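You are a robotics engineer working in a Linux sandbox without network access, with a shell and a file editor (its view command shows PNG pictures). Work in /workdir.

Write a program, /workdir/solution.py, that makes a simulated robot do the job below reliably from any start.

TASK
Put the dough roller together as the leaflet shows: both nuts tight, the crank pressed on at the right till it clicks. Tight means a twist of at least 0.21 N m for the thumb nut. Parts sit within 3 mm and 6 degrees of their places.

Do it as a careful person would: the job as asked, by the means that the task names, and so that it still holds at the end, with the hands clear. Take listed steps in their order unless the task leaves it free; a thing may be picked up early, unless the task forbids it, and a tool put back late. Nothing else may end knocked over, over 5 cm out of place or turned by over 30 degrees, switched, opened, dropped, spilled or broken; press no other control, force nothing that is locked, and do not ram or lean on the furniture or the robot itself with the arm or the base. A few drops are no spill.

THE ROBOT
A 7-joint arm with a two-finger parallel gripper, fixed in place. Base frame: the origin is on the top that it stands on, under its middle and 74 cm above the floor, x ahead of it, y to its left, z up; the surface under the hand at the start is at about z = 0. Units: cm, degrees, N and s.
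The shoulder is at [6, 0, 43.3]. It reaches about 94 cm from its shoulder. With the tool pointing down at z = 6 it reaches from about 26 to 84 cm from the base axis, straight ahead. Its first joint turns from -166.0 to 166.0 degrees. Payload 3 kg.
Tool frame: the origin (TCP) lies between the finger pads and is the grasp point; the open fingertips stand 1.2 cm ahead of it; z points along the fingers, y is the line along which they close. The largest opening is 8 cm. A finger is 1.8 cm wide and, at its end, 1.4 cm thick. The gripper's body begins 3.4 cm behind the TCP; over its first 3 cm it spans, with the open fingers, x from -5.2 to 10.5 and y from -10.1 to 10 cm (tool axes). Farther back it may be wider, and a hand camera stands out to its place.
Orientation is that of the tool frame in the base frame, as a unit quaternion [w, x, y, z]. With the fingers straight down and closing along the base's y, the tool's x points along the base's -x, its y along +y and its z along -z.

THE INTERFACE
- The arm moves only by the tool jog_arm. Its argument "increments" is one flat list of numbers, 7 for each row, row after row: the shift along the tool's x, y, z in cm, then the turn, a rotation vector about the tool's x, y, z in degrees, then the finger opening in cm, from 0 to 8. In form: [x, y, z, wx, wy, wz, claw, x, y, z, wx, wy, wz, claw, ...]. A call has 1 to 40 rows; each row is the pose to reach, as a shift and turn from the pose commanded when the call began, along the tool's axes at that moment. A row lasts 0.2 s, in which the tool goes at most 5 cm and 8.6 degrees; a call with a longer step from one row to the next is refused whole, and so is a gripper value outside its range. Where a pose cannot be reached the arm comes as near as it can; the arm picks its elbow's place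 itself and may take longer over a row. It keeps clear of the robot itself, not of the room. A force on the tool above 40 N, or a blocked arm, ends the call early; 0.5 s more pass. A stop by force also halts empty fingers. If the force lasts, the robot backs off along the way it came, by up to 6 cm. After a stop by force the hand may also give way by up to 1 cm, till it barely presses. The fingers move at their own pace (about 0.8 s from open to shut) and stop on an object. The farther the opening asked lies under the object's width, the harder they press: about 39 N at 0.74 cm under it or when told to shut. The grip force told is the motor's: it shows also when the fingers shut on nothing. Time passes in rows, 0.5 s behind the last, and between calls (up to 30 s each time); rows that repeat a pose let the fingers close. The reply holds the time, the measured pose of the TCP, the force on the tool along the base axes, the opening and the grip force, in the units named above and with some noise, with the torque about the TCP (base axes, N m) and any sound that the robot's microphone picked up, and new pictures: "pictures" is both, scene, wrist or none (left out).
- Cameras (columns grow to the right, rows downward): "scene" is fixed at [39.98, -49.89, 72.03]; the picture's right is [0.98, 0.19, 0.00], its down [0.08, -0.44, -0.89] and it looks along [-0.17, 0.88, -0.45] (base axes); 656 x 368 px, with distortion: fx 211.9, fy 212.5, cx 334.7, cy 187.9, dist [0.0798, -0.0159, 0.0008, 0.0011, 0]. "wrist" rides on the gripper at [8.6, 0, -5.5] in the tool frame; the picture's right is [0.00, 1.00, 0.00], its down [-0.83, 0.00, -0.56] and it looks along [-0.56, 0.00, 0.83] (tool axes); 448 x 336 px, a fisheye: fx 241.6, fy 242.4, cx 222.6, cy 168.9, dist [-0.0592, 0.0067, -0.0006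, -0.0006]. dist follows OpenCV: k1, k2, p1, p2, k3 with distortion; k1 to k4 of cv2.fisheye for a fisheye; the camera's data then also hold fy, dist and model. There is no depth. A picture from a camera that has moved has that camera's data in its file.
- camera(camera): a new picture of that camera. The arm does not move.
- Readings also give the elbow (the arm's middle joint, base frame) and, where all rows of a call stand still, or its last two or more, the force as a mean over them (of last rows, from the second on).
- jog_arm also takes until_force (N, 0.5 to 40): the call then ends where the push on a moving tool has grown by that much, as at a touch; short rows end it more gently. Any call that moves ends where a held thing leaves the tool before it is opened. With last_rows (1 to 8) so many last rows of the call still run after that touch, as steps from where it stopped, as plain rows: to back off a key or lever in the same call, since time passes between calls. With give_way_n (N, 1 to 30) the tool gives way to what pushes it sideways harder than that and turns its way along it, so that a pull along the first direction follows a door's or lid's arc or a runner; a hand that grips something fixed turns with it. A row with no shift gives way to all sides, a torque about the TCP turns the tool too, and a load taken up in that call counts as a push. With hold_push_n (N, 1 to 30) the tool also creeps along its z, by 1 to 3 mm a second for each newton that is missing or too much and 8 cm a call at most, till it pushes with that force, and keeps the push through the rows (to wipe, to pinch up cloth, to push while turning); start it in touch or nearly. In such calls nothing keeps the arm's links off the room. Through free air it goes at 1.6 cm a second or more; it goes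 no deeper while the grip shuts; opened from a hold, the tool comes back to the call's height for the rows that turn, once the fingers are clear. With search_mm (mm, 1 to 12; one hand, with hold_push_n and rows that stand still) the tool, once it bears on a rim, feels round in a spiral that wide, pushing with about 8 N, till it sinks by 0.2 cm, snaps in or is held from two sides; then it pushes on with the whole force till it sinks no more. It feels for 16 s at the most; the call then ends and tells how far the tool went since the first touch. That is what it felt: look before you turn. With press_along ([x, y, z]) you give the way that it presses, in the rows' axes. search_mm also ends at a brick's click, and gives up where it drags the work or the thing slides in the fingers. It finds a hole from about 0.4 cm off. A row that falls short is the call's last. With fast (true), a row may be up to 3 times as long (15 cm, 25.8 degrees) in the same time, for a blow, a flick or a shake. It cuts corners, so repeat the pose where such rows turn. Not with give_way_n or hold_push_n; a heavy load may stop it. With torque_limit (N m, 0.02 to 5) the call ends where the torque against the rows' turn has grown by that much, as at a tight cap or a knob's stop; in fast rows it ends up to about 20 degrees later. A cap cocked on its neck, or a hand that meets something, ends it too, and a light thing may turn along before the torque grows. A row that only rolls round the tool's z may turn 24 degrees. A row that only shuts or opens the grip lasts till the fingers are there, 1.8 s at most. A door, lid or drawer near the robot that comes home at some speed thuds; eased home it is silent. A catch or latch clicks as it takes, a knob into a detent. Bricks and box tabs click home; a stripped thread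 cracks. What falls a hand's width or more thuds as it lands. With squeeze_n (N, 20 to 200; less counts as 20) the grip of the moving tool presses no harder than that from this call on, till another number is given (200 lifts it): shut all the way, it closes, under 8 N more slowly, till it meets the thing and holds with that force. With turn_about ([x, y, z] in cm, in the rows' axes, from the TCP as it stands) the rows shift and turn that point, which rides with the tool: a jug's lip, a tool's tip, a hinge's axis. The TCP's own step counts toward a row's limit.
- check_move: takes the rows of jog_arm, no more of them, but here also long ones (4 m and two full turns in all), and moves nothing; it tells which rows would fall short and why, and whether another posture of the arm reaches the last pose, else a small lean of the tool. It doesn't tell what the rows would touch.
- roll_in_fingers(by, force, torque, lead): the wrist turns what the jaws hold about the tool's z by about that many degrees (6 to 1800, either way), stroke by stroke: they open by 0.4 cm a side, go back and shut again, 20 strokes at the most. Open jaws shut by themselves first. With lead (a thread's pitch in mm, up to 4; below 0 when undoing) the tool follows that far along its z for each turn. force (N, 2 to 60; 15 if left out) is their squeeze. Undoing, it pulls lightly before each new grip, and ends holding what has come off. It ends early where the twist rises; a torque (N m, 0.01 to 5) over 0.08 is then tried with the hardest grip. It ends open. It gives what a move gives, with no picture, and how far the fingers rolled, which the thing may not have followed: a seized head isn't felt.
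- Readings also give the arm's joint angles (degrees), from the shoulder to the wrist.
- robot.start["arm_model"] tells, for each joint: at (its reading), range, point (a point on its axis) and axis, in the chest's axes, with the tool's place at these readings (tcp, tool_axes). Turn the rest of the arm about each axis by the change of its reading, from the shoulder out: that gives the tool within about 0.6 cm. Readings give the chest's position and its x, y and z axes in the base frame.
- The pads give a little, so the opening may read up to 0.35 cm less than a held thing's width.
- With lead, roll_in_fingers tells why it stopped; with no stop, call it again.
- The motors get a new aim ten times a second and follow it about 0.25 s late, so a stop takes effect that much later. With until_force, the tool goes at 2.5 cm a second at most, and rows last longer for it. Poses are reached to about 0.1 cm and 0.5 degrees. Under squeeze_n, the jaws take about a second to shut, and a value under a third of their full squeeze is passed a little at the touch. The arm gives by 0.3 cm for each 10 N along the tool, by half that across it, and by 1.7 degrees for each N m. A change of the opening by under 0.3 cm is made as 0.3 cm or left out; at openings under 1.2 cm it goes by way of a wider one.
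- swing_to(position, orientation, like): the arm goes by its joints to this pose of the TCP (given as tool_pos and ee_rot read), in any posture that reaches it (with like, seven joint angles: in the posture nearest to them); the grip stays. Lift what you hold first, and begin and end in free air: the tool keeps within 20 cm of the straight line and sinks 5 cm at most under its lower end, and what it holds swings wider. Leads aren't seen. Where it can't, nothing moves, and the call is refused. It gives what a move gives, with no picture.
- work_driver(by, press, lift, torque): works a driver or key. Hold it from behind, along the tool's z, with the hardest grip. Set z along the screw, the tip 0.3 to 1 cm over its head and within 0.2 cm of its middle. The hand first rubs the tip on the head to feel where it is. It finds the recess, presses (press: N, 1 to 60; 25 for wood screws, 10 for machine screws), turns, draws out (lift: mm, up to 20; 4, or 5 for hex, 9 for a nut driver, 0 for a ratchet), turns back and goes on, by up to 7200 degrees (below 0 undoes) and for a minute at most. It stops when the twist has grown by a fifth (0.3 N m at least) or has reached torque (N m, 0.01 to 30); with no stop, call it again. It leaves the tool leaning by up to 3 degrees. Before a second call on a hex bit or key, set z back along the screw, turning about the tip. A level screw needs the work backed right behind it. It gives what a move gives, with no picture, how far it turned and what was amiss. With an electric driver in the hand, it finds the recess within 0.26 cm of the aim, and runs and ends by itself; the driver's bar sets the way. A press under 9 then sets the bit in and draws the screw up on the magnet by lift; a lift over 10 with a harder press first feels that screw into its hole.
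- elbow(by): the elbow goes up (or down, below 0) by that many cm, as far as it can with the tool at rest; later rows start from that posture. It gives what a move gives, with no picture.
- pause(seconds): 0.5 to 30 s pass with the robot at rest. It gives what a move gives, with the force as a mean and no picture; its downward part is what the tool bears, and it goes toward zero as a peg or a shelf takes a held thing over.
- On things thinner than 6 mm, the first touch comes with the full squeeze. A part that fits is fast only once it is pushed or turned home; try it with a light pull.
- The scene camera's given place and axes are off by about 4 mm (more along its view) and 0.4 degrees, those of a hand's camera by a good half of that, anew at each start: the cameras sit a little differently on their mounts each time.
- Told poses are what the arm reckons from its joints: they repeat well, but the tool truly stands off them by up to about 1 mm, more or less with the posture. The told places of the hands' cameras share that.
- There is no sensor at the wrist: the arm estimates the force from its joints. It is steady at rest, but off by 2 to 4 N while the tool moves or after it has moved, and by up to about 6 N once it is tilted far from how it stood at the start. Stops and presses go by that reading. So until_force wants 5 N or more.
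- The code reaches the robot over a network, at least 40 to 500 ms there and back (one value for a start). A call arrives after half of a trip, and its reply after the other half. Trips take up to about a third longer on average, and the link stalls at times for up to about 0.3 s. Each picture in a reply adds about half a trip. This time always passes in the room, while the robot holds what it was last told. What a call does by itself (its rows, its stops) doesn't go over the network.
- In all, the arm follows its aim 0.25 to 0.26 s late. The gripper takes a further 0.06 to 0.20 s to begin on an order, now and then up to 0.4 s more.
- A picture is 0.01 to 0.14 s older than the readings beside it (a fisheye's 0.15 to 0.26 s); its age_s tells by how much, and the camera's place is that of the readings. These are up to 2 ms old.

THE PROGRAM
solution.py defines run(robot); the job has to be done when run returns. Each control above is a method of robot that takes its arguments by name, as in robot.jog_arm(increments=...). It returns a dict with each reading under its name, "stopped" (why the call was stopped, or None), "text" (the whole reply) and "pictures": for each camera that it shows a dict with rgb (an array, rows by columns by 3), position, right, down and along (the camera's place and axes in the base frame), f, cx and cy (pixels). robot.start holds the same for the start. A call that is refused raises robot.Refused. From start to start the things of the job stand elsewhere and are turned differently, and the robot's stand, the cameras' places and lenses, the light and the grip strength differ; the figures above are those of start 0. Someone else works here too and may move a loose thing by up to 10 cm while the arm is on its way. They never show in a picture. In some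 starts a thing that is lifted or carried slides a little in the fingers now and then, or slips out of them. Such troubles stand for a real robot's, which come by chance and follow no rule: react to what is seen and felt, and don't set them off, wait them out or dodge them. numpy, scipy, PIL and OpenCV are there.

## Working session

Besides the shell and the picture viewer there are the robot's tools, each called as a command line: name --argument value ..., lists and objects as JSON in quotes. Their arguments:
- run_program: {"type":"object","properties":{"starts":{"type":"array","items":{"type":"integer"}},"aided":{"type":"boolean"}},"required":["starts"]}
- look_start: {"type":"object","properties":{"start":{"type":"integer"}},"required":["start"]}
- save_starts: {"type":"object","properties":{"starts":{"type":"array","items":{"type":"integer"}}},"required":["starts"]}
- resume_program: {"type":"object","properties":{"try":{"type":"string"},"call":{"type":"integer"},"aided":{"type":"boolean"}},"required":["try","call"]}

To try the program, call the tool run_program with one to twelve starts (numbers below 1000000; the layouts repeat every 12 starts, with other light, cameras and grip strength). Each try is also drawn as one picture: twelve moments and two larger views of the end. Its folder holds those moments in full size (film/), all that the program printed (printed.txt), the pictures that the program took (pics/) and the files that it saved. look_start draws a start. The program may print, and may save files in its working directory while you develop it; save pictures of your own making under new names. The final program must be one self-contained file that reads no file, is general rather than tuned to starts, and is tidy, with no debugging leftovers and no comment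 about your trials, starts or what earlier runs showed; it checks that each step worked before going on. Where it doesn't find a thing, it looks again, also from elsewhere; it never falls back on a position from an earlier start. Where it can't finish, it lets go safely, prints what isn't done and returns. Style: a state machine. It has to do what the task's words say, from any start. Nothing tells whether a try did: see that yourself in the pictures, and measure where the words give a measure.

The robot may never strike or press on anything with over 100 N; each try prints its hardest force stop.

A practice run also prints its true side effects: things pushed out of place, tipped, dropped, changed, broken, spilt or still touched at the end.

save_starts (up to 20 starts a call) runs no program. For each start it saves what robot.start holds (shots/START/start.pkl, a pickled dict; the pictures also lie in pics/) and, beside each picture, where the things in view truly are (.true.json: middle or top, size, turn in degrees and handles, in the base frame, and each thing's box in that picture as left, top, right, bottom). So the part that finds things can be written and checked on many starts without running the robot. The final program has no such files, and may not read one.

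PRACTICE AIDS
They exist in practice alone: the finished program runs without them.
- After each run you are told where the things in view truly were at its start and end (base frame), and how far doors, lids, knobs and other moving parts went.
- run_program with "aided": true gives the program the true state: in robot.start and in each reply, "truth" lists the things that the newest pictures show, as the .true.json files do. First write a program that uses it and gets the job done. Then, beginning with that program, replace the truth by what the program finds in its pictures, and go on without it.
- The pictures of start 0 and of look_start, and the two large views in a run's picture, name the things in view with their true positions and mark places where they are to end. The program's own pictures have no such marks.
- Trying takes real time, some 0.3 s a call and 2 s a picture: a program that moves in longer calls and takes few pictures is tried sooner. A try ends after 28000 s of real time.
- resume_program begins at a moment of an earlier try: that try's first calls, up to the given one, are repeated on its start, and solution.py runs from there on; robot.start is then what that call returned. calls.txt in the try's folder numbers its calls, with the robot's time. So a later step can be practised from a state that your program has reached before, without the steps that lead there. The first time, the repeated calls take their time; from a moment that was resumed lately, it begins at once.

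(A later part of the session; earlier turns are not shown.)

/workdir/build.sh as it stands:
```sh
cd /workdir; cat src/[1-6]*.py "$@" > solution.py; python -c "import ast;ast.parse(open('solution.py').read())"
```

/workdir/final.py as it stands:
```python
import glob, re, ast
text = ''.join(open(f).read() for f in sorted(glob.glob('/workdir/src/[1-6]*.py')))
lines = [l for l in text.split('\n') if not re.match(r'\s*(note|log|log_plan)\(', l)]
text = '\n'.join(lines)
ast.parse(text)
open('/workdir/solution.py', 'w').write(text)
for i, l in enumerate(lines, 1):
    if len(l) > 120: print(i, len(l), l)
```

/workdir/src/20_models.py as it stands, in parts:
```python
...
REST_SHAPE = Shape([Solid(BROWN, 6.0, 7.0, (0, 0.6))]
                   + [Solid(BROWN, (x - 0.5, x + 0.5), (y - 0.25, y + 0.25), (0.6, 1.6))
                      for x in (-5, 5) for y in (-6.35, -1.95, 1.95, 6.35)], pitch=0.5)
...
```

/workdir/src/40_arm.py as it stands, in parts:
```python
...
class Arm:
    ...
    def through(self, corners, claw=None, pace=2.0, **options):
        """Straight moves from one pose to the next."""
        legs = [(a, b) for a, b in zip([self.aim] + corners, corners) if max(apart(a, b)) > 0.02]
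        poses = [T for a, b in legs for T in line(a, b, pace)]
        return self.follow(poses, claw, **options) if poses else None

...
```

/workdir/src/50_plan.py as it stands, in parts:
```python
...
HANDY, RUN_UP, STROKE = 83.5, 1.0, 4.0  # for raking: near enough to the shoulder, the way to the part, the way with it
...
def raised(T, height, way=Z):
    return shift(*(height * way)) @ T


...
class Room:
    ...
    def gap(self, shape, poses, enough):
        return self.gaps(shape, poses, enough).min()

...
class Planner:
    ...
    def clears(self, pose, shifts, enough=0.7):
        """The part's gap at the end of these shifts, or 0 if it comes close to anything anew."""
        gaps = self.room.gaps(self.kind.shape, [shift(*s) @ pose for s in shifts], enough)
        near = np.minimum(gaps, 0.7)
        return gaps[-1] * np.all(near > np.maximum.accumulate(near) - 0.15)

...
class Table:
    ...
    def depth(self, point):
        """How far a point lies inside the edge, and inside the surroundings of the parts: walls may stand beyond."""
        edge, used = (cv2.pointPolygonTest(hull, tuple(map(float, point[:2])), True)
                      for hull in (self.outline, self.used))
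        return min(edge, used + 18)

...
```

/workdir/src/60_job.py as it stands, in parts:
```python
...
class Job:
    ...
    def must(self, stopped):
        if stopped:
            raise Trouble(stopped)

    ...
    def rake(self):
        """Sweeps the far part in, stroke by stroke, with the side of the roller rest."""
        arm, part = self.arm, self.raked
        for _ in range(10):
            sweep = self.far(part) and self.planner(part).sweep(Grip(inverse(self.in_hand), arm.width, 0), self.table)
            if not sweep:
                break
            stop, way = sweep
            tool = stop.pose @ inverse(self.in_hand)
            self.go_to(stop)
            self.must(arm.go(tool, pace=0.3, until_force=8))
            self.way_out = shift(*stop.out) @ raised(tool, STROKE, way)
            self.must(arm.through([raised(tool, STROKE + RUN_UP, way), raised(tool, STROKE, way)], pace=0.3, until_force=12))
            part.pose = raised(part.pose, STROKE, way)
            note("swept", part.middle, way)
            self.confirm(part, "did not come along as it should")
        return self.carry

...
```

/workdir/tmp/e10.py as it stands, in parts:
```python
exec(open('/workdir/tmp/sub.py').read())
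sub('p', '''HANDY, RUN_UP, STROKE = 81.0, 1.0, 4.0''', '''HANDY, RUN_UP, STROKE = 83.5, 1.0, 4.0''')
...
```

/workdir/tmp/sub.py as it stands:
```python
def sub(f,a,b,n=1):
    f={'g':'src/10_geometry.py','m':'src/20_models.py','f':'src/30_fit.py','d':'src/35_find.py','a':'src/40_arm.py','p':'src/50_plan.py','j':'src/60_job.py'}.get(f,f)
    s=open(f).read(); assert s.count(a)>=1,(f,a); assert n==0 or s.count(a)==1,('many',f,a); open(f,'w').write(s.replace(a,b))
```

```bash
cd /workdir && cat src/50_plan.py
```

```text
# ---------------------------------------------------------------- planning grips and ways

HOVER = 7.0
HANDY, RUN_UP, STROKE = 83.5, 1.0, 4.0  # for raking: near enough to the shoulder, the way to the part, the way with it
TILTS = (0, -12, 12, -22, 22, -32, 32, -43, 43, -50, 50)
YAWS = (0, 180, 90, 270, 45, 135, 225, 315)


def raised(T, height, way=Z):
    return shift(*(height * way)) @ T


def lean(tool):
    """Degrees between the fingers and straight down."""
    return angle_between(tool[:3, 2], -Z)


class Room:
    """The things as a cloud of points, to measure how close the hand and its load come to them."""

    def __init__(self, things):
        self.cloud = np.hstack([apply(t.pose, t.kind.skin).T for t in things]).astype(np.float32, order="C")

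    def gaps(self, shape, poses, enough):
        """The distance of a shape from the things at each of these poses, up to enough."""
        poses = np.asarray(poses)
        R, t = poses[:, :3, :3], poses[:, :3, 3:]
        centres = R @ np.transpose([s.centre for s in shape.solids]) + t
        halves = np.abs(R) @ np.transpose([s.half for s in shape.solids]) + enough
        lows, highs = np.float32((centres - halves).min(0).T), np.float32((centres + halves).max(0).T)
        cloud, gaps = within(self.cloud, lows.min(0), highs.max(0)), np.full(len(poses), float(enough))
        for solid, low, high in zip(shape.solids, lows, highs):
            near = within(cloud, low, high)
            if near.size:
                local = R.transpose(0, 2, 1) @ (near - t)
                index, column = np.nonzero(
                    (np.abs(local - solid.centre[:, None]) < solid.half[:, None] + enough).all(1))
                np.minimum.at(gaps, index, solid.distance(local[index, :, column]))
        return gaps

    def gap(self, shape, poses, enough):
        return self.gaps(shape, poses, enough).min()

    def arm_gap(self, kinematics, joints):
        """The same for the wrist and the forearm, taken as a row of balls."""
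        tool, points, axes = kinematics.forward(joints)
        balls = [apply(tool, (0, 0, -20))] + [points[5] + along * axes[4] + aside * axes[5]
                                              for along in (0, -8, -16, -24) for aside in (0, 8)]
        balls = np.float32(balls)
        near = within(self.cloud, balls.min(0) - 8, balls.max(0) + 8)
        return min(np.linalg.norm(near - balls[..., None], axis=1).min(initial=8), balls[:, 2].min()) - 6.2


def within(cloud, low, high):
    return cloud[:, ((cloud > low[:, None]) & (cloud < high[:, None])).all(0)]


def height_of(shape, T):
    """The height of a posed shape's lowest corner over the table."""
    return min(apply(T, s.centre)[2] - np.abs(T[2, :3]) @ s.half for s in shape.solids)


class Grip:
    """The tool's pose in the frame of a part, and the part's width there."""

    def __init__(self, pose, width, cost):
        self.pose, self.width, self.cost = pose, width, cost


def grips_for(kind, *poses):
    """The grips from above, deep and shallow, that keep the pads off the table with the part in each of these poses."""
    for point, axis, width, cost in kind.pinches:
        first = unit(np.cross(axis, X if abs(axis[2]) > 0.5 else Z))
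        pads = grid((-PAD_HALF, PAD_HALF), np.multiply((-1, 1), width / 2 + PAD_THICKNESS), (-0.8, PAD_TIP))
        for sign, quarter, tilt in itertools.product((-1, 1), range(4), TILTS):
            along = apply(turn(axis, 90 * quarter + tilt), first)
            pose = frame(np.cross(sign * axis, along), sign * axis, along, point)
            tools = [T @ pose for T in poses]
            if max(map(lean, tools)) > 52 or any(abs(T[2, 1]) > 0.3 for T in tools[1:]):
                continue
            for T in poses:
                pose = raised(pose, max(0.25 - apply(T @ pose, pads)[:, 2].min(), 0), T[2, :3])
            off = apply(inverse(pose), point)
            if abs(off[0]) < PAD_HALF and off[2] < PAD_TIP - 0.05:
                crowding = max(5.0 - kind.shape.distance(apply(pose, CAMERA[:3, 3])), 0)
                total = cost + 0.5 * np.linalg.norm(off) + lean(tools[0]) / 60 + crowding
                yield Grip(pose, width, total)
                if off[2] < 0.6:
                    yield Grip(pose @ shift(z=off[2] - 0.85), width, total + 1.0)


def rake_grips():
    """The grips on the roller rest, by two lugs at a corner, in which its board sticks out ahead of the fingers."""
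    for tilt, twin, side in itertools.product((42, 35, 28, 21, 14, 7), REST.twins, (-1, 1)):
        height = 0.8 + apply(turn(Y, -tilt), (PAD_HALF, 0, PAD_TIP))[2]
        yield Grip(twin @ shift(5.1, side * 4.15, height) @ turn(Y, tilt) @ DOWN, 4.9, 0.0)


def tippings(kind, posture, start):
    """A posture, and the same on its edge, part of the way back to the start pose, so that it falls into it."""
    yield 0, posture
    back = unit((posture[:3, :3] @ start[2, :3]) * (1, 1, 0))
    skin = apply(posture, kind.skin)
    for tip in (10, 20, 30) if angle_between(posture[2, :3], start[2, :3]) > 45 else ():
        T = turn(np.cross(back, Z), tip)
        edge = skin[apply(T, skin)[:, 2].argmin()]
        T = shift(*edge * (1, 1, 0) - apply(T, edge)) @ T @ posture
        if (apply(T, kind.balance) - edge) @ back > 0.2:
            yield tip, T


class Stop:
    """A checked way of the hand to a part's pose.

    The hand waits at the shift out from it, in the posture joints. claw is the opening to come or go with,
    and short is how far before the pose the hand has to let go."""

    def __init__(self, pose, out, joints, claw, cost, short=0.0):
        self.pose, self.out, self.joints, self.claw, self.cost, self.short = pose, out, joints, claw, cost, short


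class Plan:
    """How to take a thing and where to leave it, carried or dragged.

    lands is the pose in which it comes to lie on the table, unless it goes to its place. raked is a far part
    that is to be swept in with the thing on the way."""

    def __init__(self, thing, grip, take, leave, lands=None, dragged=False, raked=None):
        self.thing, self.grip, self.take, self.leave, self.lands = thing, grip, take, leave, lands
        self.dragged, self.raked, self.cost = dragged, raked, grip.cost + take.cost + leave.cost


class Planner:
    """Chooses how to bring one thing to the place of a step, on the base at this pose."""

    def __init__(self, kinematics, things, thing, step, base):
        self.kinematics, self.thing, self.kind, self.step, self.base = kinematics, thing, thing.kind, step, base
        self.room = Room([t for t in things if t is not thing])
        self.known = {}

    def once(self, method, *arguments):
        """The result of a method for some poses and a grip, worked out only the first time."""
        *poses, grip = arguments
        key = method.__name__, tuple(np.round([*poses, grip.pose], 2).ravel())
            self.known[key] = method(*arguments)

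    def grips(self, *poses):
        """The grips for these poses of the part, the best first. One like a grip that has failed counts less."""
        grips = list(grips_for(self.kind, *poses))
        for grip, failed in itertools.product(grips, self.thing.failed_grips):
            grip.cost += 0.8 * np.all(np.less(apart(grip.pose, failed), (1.0, 15)))
        return sorted(grips, key=lambda g: g.cost)

    def reach(self, low, high):
        """The joints at the high pose and a cost, if the arm gets from there straight to the low one."""
        joints = self.kinematics.solve(high)
        lower = None if joints is None else self.kinematics.track(low, joints)
        if lower is None or min(self.room.arm_gap(self.kinematics, q) for q in (joints, lower)) < 0.5:
            return None, np.inf
        both = np.array([joints, lower])
        slack = np.minimum(both - self.kinematics.low, self.kinematics.high - both).min(0)
        return joints, np.maximum(1 - slack / (10, 10, 10, 12, 10, 8, 25), 0).sum() * 2

    def on_table(self, pose, grip):
        """The stop for taking or leaving the part where it rests at this pose."""
        itself, tool = Room([Thing(self.kind, pose)]), pose @ grip.pose
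        shut = hand_shape(grip.width + 0.3, True)
        if height_of(shut, tool) < 0.1 or itself.gap(shut, [tool], 0.1) < 0.1:
            return None
        for extra, penalty in ((min(1.8, OPEN - grip.width), 0.0), (1.0, 0.5)):
            hand = hand_shape(grip.width + extra, True)
            if self.room.gap(hand, [tool], 0.35) < 0.35:
                continue
            if self.kinematics.solve(tool) is None:
                return None
            back, slant = -tool[:3, 2], np.cross(tool[:3, 1], Z)
            for out, height in ((Z, HOVER), (back, HOVER), (back, HOVER / 2),
                                (unit(Z + slant), HOVER), (unit(Z - slant), HOVER)):
                heights = steps(0, height, 1.2)
                way = [raised(tool, h, out) for h in heights]
                gap = min(self.room.gap(hand, way, 1.2), itself.gap(hand, way, 0.4) * 3)
                if gap >= 0.35 and self.clears(pose, heights[:, None] * out) > 0.35:
                    joints, cost = self.reach(tool, way[-1])
                    if joints is not None:
                        cost += penalty + 1.2 - gap + (HOVER - height) / 7 + 1 - out[2]
                        return Stop(pose, out * height, joints, grip.width + extra, cost)
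        return None

    def clears(self, pose, shifts, enough=0.7):
        """The part's gap at the end of these shifts, or 0 if it comes close to anything anew."""
        gaps = self.room.gaps(self.kind.shape, [shift(*s) @ pose for s in shifts], enough)
        near = np.minimum(gaps, 0.7)
        return gaps[-1] * np.all(near > np.maximum.accumulate(near) - 0.15)

    def lift(self, grip, out, inward):
        """The corners of the way up with the part: no higher than needed, and by the shift inward if there is room."""
        tool, rises = self.thing.pose @ grip.pose, (0.35, 0.65, 1.0) if out[2] == HOVER else (1.0,)
        for aside, rise in itertools.product((inward, 0.5 * inward, 0.0), rises):
            shifts = np.linspace(0.15 * out, rise * out + aside, 8)
            way = [shift(*s) @ tool for s in shifts]
            if (self.clears(self.thing.pose, shifts) > 0.6 and self.reach(way[0], way[-1])[0] is not None
                    and self.room.gap(hand_shape(grip.width, True), way, 0.6) >= 0.6):
                return [way[0], way[-1]]
        return [shift(*out) @ tool]

    def in_place(self, grip):
        """The best stop for putting the part in its place with this grip."""
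        poses = [self.base @ self.step.place @ twin for twin in self.kind.twins]
        stops = [self.into(pose, grip) for pose in poses if lean(pose @ grip.pose) < 50]
        return min(filter(None, stops), key=lambda s: s.cost, default=None)

    def into(self, pose, grip):
        """The stop for putting the part in its place at this very pose."""
        tool, way, claw = pose @ grip.pose, self.base[:3, :3] @ self.step.way, np.clip(grip.width + 0.6, 1.3, OPEN)
        hand = hand_shape(claw, True)
        heights = np.r_[0, 0.3, 0.6, 0.75, steps(1.2, self.step.guided + 1.0, 0.8)]
        gaps = np.minimum.accumulate(self.room.gaps(hand, [raised(tool, h, way) for h in heights], 1.0)[::-1])[::-1]
        costs = np.interp(gaps, (0.08, 0.3, 1.0), (3.0, 0.5, 0.0)) + np.interp(heights, (0, 1, 6), (0, 1.2, 4))
        costs[(gaps < 0.08) | (heights > self.step.falls)] = np.inf
        short = heights[costs.argmin()]
        if np.isinf(costs.min()) or height_of(hand, tool) < 0.3:
            return None
        joints, cost = self.reach(raised(tool, short, way), raised(tool, heights[-1], way))
        cost += costs.min() + abs(tool[2, 1])
        return None if joints is None else Stop(pose, heights[-1] * way, joints, claw, cost, short)

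    def direct(self, start, bound=np.inf):
        """The best plan that brings the part from the start pose to its place in one grip."""
        best = None
        for grip in self.grips(start):
            if grip.cost >= bound:
                break
            leave = self.once(self.in_place, grip)
            take = leave and grip.cost + leave.cost < bound and self.once(self.on_table, start, grip)
            if take and grip.cost + leave.cost + take.cost < bound:
                best = Plan(self.thing, grip, take, leave)
                bound = best.cost
        return best

    def layings(self, posture, spot):
        """The moves that bring a posture to a spot of the table with room round it."""
        moves = [shift(*spot) @ turn(Z, heading(spot) + yaw) for yaw in YAWS]
        return [T for T in moves if self.room.gap(self.kind.shape, [T @ posture], 1.5) >= 1.5]

    def transfers(self, start, posture, spot):
        """Plans that lay the part from the start pose down in a posture at a spot, the best for each way round."""
        options = []
        for tip, tipped in tippings(self.kind, posture, start):
            grips = (g for g in self.grips(start, tipped) if self.once(self.on_table, start, g))
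            options += [(grip, tipped, tip / 25) for grip in itertools.islice(grips, 6)]
        options.sort(key=lambda option: option[0].cost + option[2])
        for move in self.layings(posture, spot) if options else ():
            for grip, tipped, penalty in options:
                leave = self.on_table(move @ tipped, grip)
                if leave:
                    leave.cost += penalty
                    yield Plan(self.thing, grip, self.once(self.on_table, start, grip), leave, move @ posture)
                    break

    def by_way_of(self, start, postures, spots, onward):
        """The best transfer to the first of the spots from which onward finds a plan."""
        for spot in spots:
            plans = sorted((p for T in postures for p in self.transfers(start, T, spot)), key=lambda p: p.cost)
            pairs = ((plan, onward(plan.lands, spot)) for plan in plans)
            pairs = list(itertools.islice((pair for pair in pairs if pair[1]), 3))
            if pairs:
                plan, then = min(pairs, key=lambda pair: pair[0].cost + pair[1].cost)
                plan.cost += then.cost
                return plan
        return None

    def onward(self, start, spot):
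        """A plan that goes on with the part from a spot: to its place, or nearer to upright."""
        return self.direct(start) or self.righted(start, [spot])

    def righted(self, start, spots):
        """A plan that lays the part down a quarter turn nearer to upright."""
        askew = self.kind.askew
        postures = [T for T in self.kind.postures
                    if askew(T) < askew(start) - 45 and angle_between(T[2, :3], start[2, :3]) < 110]
        return self.by_way_of(start, postures, spots, self.onward)

    def staged(self, spots):
        """A plan that lays the part down nearer to upright, or else as it lies but handier."""
        start = self.thing.pose
        same = max(self.kind.postures, key=lambda T: T[2, :3] @ start[2, :3])
        return self.righted(start, spots) or self.by_way_of(start, [same], spots, self.onward)

    def anywhere(self, grip, spots):
        """A stop for laying the part down as it is held."""
        postures = sorted((T for T in self.kind.postures if lean(T @ grip.pose) < 60), key=self.kind.askew)
        for drop, posture, spot in itertools.product((0, 0.8), postures, spots):
            stops = [self.on_table(raised(move @ posture, drop), grip) for move in self.layings(posture, spot)]
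            if any(stops):
                return min(filter(None, stops), key=lambda s: s.cost)
        return None

    def cleared(self, spots):
        """A plan that takes the part in any way at all and lays it down in the open."""
        start = self.thing.pose
        for grip in itertools.islice((g for g in self.grips(start) if self.once(self.on_table, start, g)), 4):
            leave = self.anywhere(grip, spots)
            if leave:
                return Plan(self.thing, grip, self.on_table(start, grip), leave, self.kind.grounded(leave.pose))
        return None

    def slides(self, pose, table):
        """The straight ways, as rows of shifts, along which the part slides clear of everything. Short ones first."""
        axis = Z if self.kind.spin is None else pose[:3, :3] @ self.kind.spin
        yaws = range(0, 360, 30) if abs(axis[2]) > 0.5 else (heading(axis), heading(-axis))  # across, it would roll
        for length, yaw in itertools.product((3, 6, 9, 13), yaws):
            shifts = steps(0, length, 0.75)[:, None] * turn(Z, yaw)[:3, 0]
            if table.depth(apply(pose, self.kind.balance) + shifts[-1]) > 4 and self.clears(pose, shifts, 1.0) > 0.7:
                yield shifts

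    def helpful_slides(self, table):
        """Those slides after which the fingers get at the part, and then those after which they need one more."""
        start, grips = self.thing.pose, self.grips(self.thing.pose)

        @functools.lru_cache(None)
        def handy(x, y):
            return any(self.on_table(shift(x, y) @ start, grip) for grip in grips[::len(grips) // 20 + 1])

        slides = list(self.slides(start, table))
        yield from (shifts for shifts in slides if handy(*shifts[-1, :2]))
        for shifts in slides[::-1]:
            ends = (shifts[-1] + then[-1] for then in self.slides(shift(*shifts[-1]) @ start, table))
            if any(handy(*3 * np.rint(end[:2] / 3)) for end in ends):
                yield shifts

    def press_points(self, way):
        """Points on top of the part at which a pull along the way does not tip it over."""
        skin, middle = apply(self.thing.pose, self.kind.skin), apply(self.thing.pose, self.kind.balance)
        ahead = (skin - middle) @ way
        foot, front = ahead[skin[:, 2] < skin[:, 2].min() + 0.15], ahead.max()
        for lead in (0, -0.5 * front, 0.45 * front, max(front - 2, 0.6 * front)):
            off = np.linalg.norm((skin - middle - lead * way)[:, :2], axis=1)
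            near = skin[off < off.min() + 0.6]
            top = near[near[:, 2] > near[:, 2].max() - 0.1].mean(0)
            if foot.min() - 0.1 < (top - middle) @ way < foot.max() - 0.8 * top[2]:
                yield top

    def presses(self, way):
        """Grips that set the shut fingers on such a point or, to reach farther, one of the open fingers."""
        stances = [(0.0, 0, 0, yaw) for yaw in YAWS]
        stances += itertools.product((0.0,), YAWS, (20, 35, 50), (0, 180))
        stances += itertools.product((OPEN,), (-25, 25, -40, 40), (34, 42, 48), (0, 180))
        for top, (claw, aside, tilt, yaw) in itertools.product(self.press_points(way), stances):
            tool = turn(Z, heading(top - self.kinematics.shoulder) + aside) @ turn(Y, -tilt) @ turn(Z, yaw) @ DOWN
            across = (np.sign(tool[:3, 1] @ top) * (claw / 2 + 1.2),) if claw else (-1.4, 1.4)
            tips = apply(tool, grid((-PAD_HALF, PAD_HALF), across, (PAD_TIP,)))
            tip = tips[tips[:, 2] < tips[:, 2].min() + 0.01].mean(0)
            yield Grip(inverse(self.thing.pose) @ shift(*top - tip) @ tool, claw, 0.0)

    def dragged(self, table):
        """A plan that draws the part into the open under a fingertip."""
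        start = self.thing.pose
        for shifts in itertools.islice(self.helpful_slides(table), 24):
            for grip in self.presses(unit(shifts[-1])):
                take, lands = self.once(self.onto, start, grip), shift(*shifts[-1]) @ start
                way = [shift(*s) @ start @ grip.pose for s in shifts]
                if take and self.room.gap(hand_shape(grip.width, True), way, 0.4) >= 0.4:
                    leave = self.onto(lands, grip)
                    if leave and self.kinematics.track(way[-1], take.joints) is not None:
                        return Plan(self.thing, grip, take, leave, lands, dragged=True)
        return None

    def onto(self, pose, grip):
        """The stop for setting a fingertip on the part."""
        tool, hand = pose @ grip.pose, hand_shape(grip.width, True)
        if height_of(hand, tool) > 0.4 and self.room.gap(hand, [tool], 0.4) >= 0.4:
            for out in (HOVER * Z, -HOVER * tool[:3, 2]):
                way = [shift(*s) @ tool for s in np.linspace(0.15 * out, out, 7)]
                joints, cost = self.reach(tool, way[-1]) if self.room.gap(hand, way, 0.4) >= 0.4 else (None, 0)
                if joints is not None:
                    return Stop(pose, out, joints, grip.width, cost)
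        return None

    def sweep(self, grip, table):
        """The stop from which the held roller rest sweeps the part in most directly with its side, and that stroke."""
        pose, middle, hand = self.thing.pose, self.thing.middle * (1, 1, 0), hand_shape(grip.width, True)
        end, side = np.sign(grip.pose[:2, 3])
        holds = (0, 3.0), (8, 2.0), (16, 1.6), (8, 0.9), (16, 0.9), (23, 0.9)
        for swerve, (pitch, overlap) in itertools.product((30, 45, 57, 66, 73, 79), holds):
            way = turn(Z, heading(self.kinematics.shoulder - middle) + end * side * swerve)[:3, 0]
            behind = ((apply(pose, self.kind.skin) - middle) @ way).min() - RUN_UP
            board = (shift(*middle + behind * way) @ turn(Z, heading(side * way) - 90) @ shift(-end * overlap, 0, 0.3)
                     @ turn(Y, -end * pitch) @ shift(*REST_SHAPE.high * (end, -side, 0)))
            shifts = steps(0, STROKE + RUN_UP, 1.0)[:, None] * way
            boards = [raised(board, h) for h in steps(0, 3, 1.0)] + [shift(*s) @ board for s in shifts]
            tools = [T @ grip.pose for T in boards]
            if (min(self.room.gap(REST_SHAPE, boards, 1), self.room.gap(hand, tools, 1)) >= 1
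                    and self.clears(pose, shifts) > 0.6 and table.depth(middle + shifts[-1]) > min(table.depth(middle), 4)):
                joints, cost = self.reach(tools[0], tools[3])
                if joints is not None and self.reach(tools[-1], tools[3])[0] is not None:
                    return Stop(board, 3 * Z, joints, grip.width, cost), way
        return None


class Table:
    """The part of the table's top that the views show."""

    def __init__(self, views, things, centre):
        chart = Chart(views, [t.body for t in things], centre, 50, 1.0)
        patches, _ = ndimage.label(ndimage.binary_opening(chart.level(0, WOOD) > 0.6, np.ones((3, 3))))
        parts = np.float32([t.middle[:2] for t in things if t.kind not in (STAND, LEAFLET)])
        wood = chart.cells[patches == np.bincount(patches[patches > 0], minlength=2)[1:].argmax() + 1]
        self.outline, self.used = cv2.convexHull(np.float32(np.vstack([wood, parts]))), cv2.convexHull(parts)

    def depth(self, point):
        """How far a point lies inside the edge, and inside the surroundings of the parts: walls may stand beyond."""
        edge, used = (cv2.pointPolygonTest(hull, tuple(map(float, point[:2])), True)
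                      for hull in (self.outline, self.used))
        return min(edge, used + 18)

    def spots(self, things, count=10):
        """Free spots between the things, the handiest first."""
        cloud, spots = Room(things).cloud[:2, ::3].T, []
        cells = [(p, np.linalg.norm(cloud - p, axis=1).min()) for p in grid(*[steps(-90, 90, 3)] * 2)
                 if self.depth(p) > 7]
        for p, room in sorted(cells, key=lambda cell: abs(np.linalg.norm(cell[0]) - 56) / 5 - min(cell[1], 11)):
            if room > 3 and all(np.linalg.norm(p - spot[:2]) > 5 for spot in spots):
                spots.append(np.r_[p, 0])
        return spots[:count]


def route(kinematics, room, start, goal, hand, load, lowest):
    """The lowest way between two postures: straight legs up, a swing, and straight legs down. None if there is none.

    load is the shape in the hand with its pose in the tool frame, and lowest the least height of the swing."""
    def bodies(tools):
        return [(hand, tools)] + ([(load[0], [T @ load[1] for T in tools])] if load else [])

    def free(tools, margin, floor):
        return all(room.gap(shape, poses, 0.1 + max(margin, 0)) >= margin
                   and min(height_of(shape, T) for T in poses) > floor for shape, poses in bodies(tools))

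    def climbs(joints, margin):
        low = kinematics.forward(joints)[0]
        inward = unit(low[:3, 3] * (1, 1, 0)) * np.sign(55 - np.hypot(*low[:2, 3]))
        for rise in (0, 1.5, 4, 7, 11, 16, 23):
            for aside, early in ((0, 0), (4, 0), (8, 0), (3, 1), (14, 0), (6, 1)):
                moved = raised(low, aside, inward)
                legs = [moved] * early + [raised(moved, max(lowest - low[2, 3], 0) + rise)]
                high = kinematics.track(legs[-1], joints) if free(legs[-1:], 1.5, 1.5) else None
                if high is not None and free([T for a, b in zip([low] + legs, legs) for T in line(a, b, 1.0)],
                                             margin, -1.0):
                    yield rise + rise ** 2 / 10 + 15 * (aside > 0) + aside, legs, high
                    break

    tight = min(room.gap(shape, poses, 0.3) for shape, poses in bodies([kinematics.forward(start)[0]])) - 0.18
    pairs = itertools.product(climbs(start, tight), climbs(goal, 0.12))
    for (_, up, first), (_, down, last) in sorted(pairs, key=lambda pair: 1.2 * pair[0][0] + pair[1][0]):
        count = int(max(apart(up[-1], down[-1])[0] / 1.5, np.abs(last - first).max() / 5)) + 2
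        postures = np.linspace(first, last, count)
        if (all(free([kinematics.forward(q)[0] for q in postures[k:k + 4]], 1.5, 1.5) for k in range(0, count, 4))
                and all(room.arm_gap(kinematics, q) > 0.5 for q in postures[::2])):
            return up, last, down[-2::-1] + [kinematics.forward(goal)[0]]
    return None
```

```bash
cd /workdir && cat tmp/sub.py && python - <<'E'
exec(open('tmp/sub.py').read())
sub('p', '''            if (min(self.room.gap(REST_SHAPE, boards, 1), self.room.gap(hand, tools, 1)) >= 1
                    and self.clears(pose, shifts) > 0.6 and table.depth(middle + shifts[-1]) > min(table.depth(middle), 4)):
''', '''            if (min(self.room.gap(REST_SHAPE, boards, 1), self.room.gap(hand, tools, 1)) >= 1
                    and self.clears(pose, shifts) > 0.6
                    and table.depth(middle + shifts[-1]) > min(table.depth(middle), 4)):
''')
sub('j', '''            self.must(arm.through([raised(tool, STROKE + RUN_UP, way), raised(tool, STROKE, way)], pace=0.3, until_force=12))
''', '''            there_and_back = [raised(tool, STROKE + RUN_UP, way), raised(tool, STROKE, way)]
            self.must(arm.through(there_and_back, pace=0.3, until_force=12))
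''')
E
python final.py && python tmp/unused.py; sh build.sh dev/aid.py; cat dev/aid.py | head -80
```

```text
def sub(f,a,b,n=1):
    f={'g':'src/10_geometry.py','m':'src/20_models.py','f':'src/30_fit.py','d':'src/35_find.py','a':'src/40_arm.py','p':'src/50_plan.py','j':'src/60_job.py'}.get(f,f)
    s=open(f).read(); assert s.count(a)>=1,(f,a); assert n==0 or s.count(a)==1,('many',f,a); open(f,'w').write(s.replace(a,b))
once []
attrs never loaded set()
undefined set()


# ---- dev only
import pickle
np.set_printoptions(precision=2, suppress=True, linewidth=200)
import builtins
LOG = open('log.txt', 'a', buffering=1)
def print(*a):
    builtins.print(*a, file=LOG)
    if not str(a[0]).startswith(' ') and len(a) < 4: builtins.print(*a)
def note(*a): print('   ', *a)
def log(what, name, fit, match=None): print('   ', what, name, 'sup %.2f seen %.0f' % (fit.support, fit.seen), fit.step, '' if match is None else 'match %.2f' % match)
def log_plan(st, p):
    t = p.thing
    print(st.name, 'fin' if p.lands is None else 'STG askew %.0f>%.0f to %s'%(t.kind.askew(t.pose),t.kind.askew(p.lands),p.lands[:2,3].round()) if not p.dragged else 'DRAG %s'%(p.lands-t.pose)[:2,3], 'r%.0f' % np.hypot(*t.middle[:2]), 'w', p.grip.width, p.grip.pose[:3, 3], 'lean %.0f cam%+d' % (lean(t.pose @ p.grip.pose), np.sign((t.pose @ p.grip.pose)[2, 0].round(2))), 'short', p.leave and p.leave.short, 'cost %.1f %.1f %.1f' % (p.grip.cost, p.take.cost, p.leave.cost if p.leave else 0))
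_look = Arm.look
def look(self):
    v = _look(self); self.count = getattr(self, 'count', 0) + 1
    job = JOB[0]
    pickle.dump(dict(pic=self.reading['pictures']['wrist'], tool=v.tool, opening=self.width, mount=self.mount, hue=job.hue, things=[(t.kind.name, self.pose @ job.in_hand if t is job.held else t.pose, t.seated, t is job.held) for t in job.things], truth=self.reading.get('truth')), open('v%03d.pkl' % self.count, 'wb'))
    print('    look', self.count, 't=%.0f' % self.reading['time'])
    return v
Arm.look = look
JOB = []
CALLS = open('moves.txt', 'a', buffering=1)
_call = Arm.call
def call(self, control, aim=None, **a):
    r = _call(self, control, aim, **a); g = self.reading; self.n = getattr(self, 'n', 0) + 1
    builtins.print(self.n, 't=%.1f' % g['time'], control, {k: v for k, v in a.items() if k not in ('increments', 'position', 'orientation', 'like')}, np.array(g['tool_pos']), 'F', np.array(g['force']), 'T', np.array(g['torque']), 'w', g['grip_width'], g['finger_force'], g.get('heard') or '', g['stopped'] or '', file=CALLS)
    return r
Arm.call = call
KINDS = {k.name: k for k in (BASE, BLOCK, PLAIN, DRIVE, SHELF, TOP, BAR, NUT, CRANK, REST, LEAFLET, STAND)}
class P(pickle.Pickler):
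    def persistent_id(self, o):
        if isinstance(o, Kind): return o.name
        if o is ROBOT[0]: return 'robot'
        if isinstance(o, type) and o.__name__ in globals() and globals()[o.__name__] is o and o.__module__.startswith('<'): return 'class ' + o.__name__
class U(pickle.Unpickler):
    def persistent_load(self, n): return ROBOT[0] if n == 'robot' else globals()[n[6:]] if n.startswith('class ') else KINDS[n]
ROBOT = []
RESUME = SNAP = None
def PATCH(job): pass
def run(robot):
    import glob, os
    ROBOT.append(robot)
    if robot.start['time'] > 0:
        start = os.getcwd().split('_')[-1]
        f = sorted(glob.glob('/workdir/runs/%s/s_*_%s*.pkl' % SNAP))[0]
        print('resuming', f)
        job = U(open(f, 'rb')).load(); job.arm.reading = robot.start; PATCH(job); state = getattr(job, RESUME or f.split('_', 3)[-1][:-4].split('-')[1])
    else:
        job = Job(robot); state = job.find_base
    JOB.append(job)
    n = 0
    while state:
        n += 1
        P(open('s_%.1f_%03d-%s.pkl' % (job.arm.reading['time'], n, state.__name__), 'wb')).dump(job)
        state = job.advance(state) if hasattr(job, 'advance') else state()
Arm.force = property(lambda self: np.array(self.reading["force"], float))
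```

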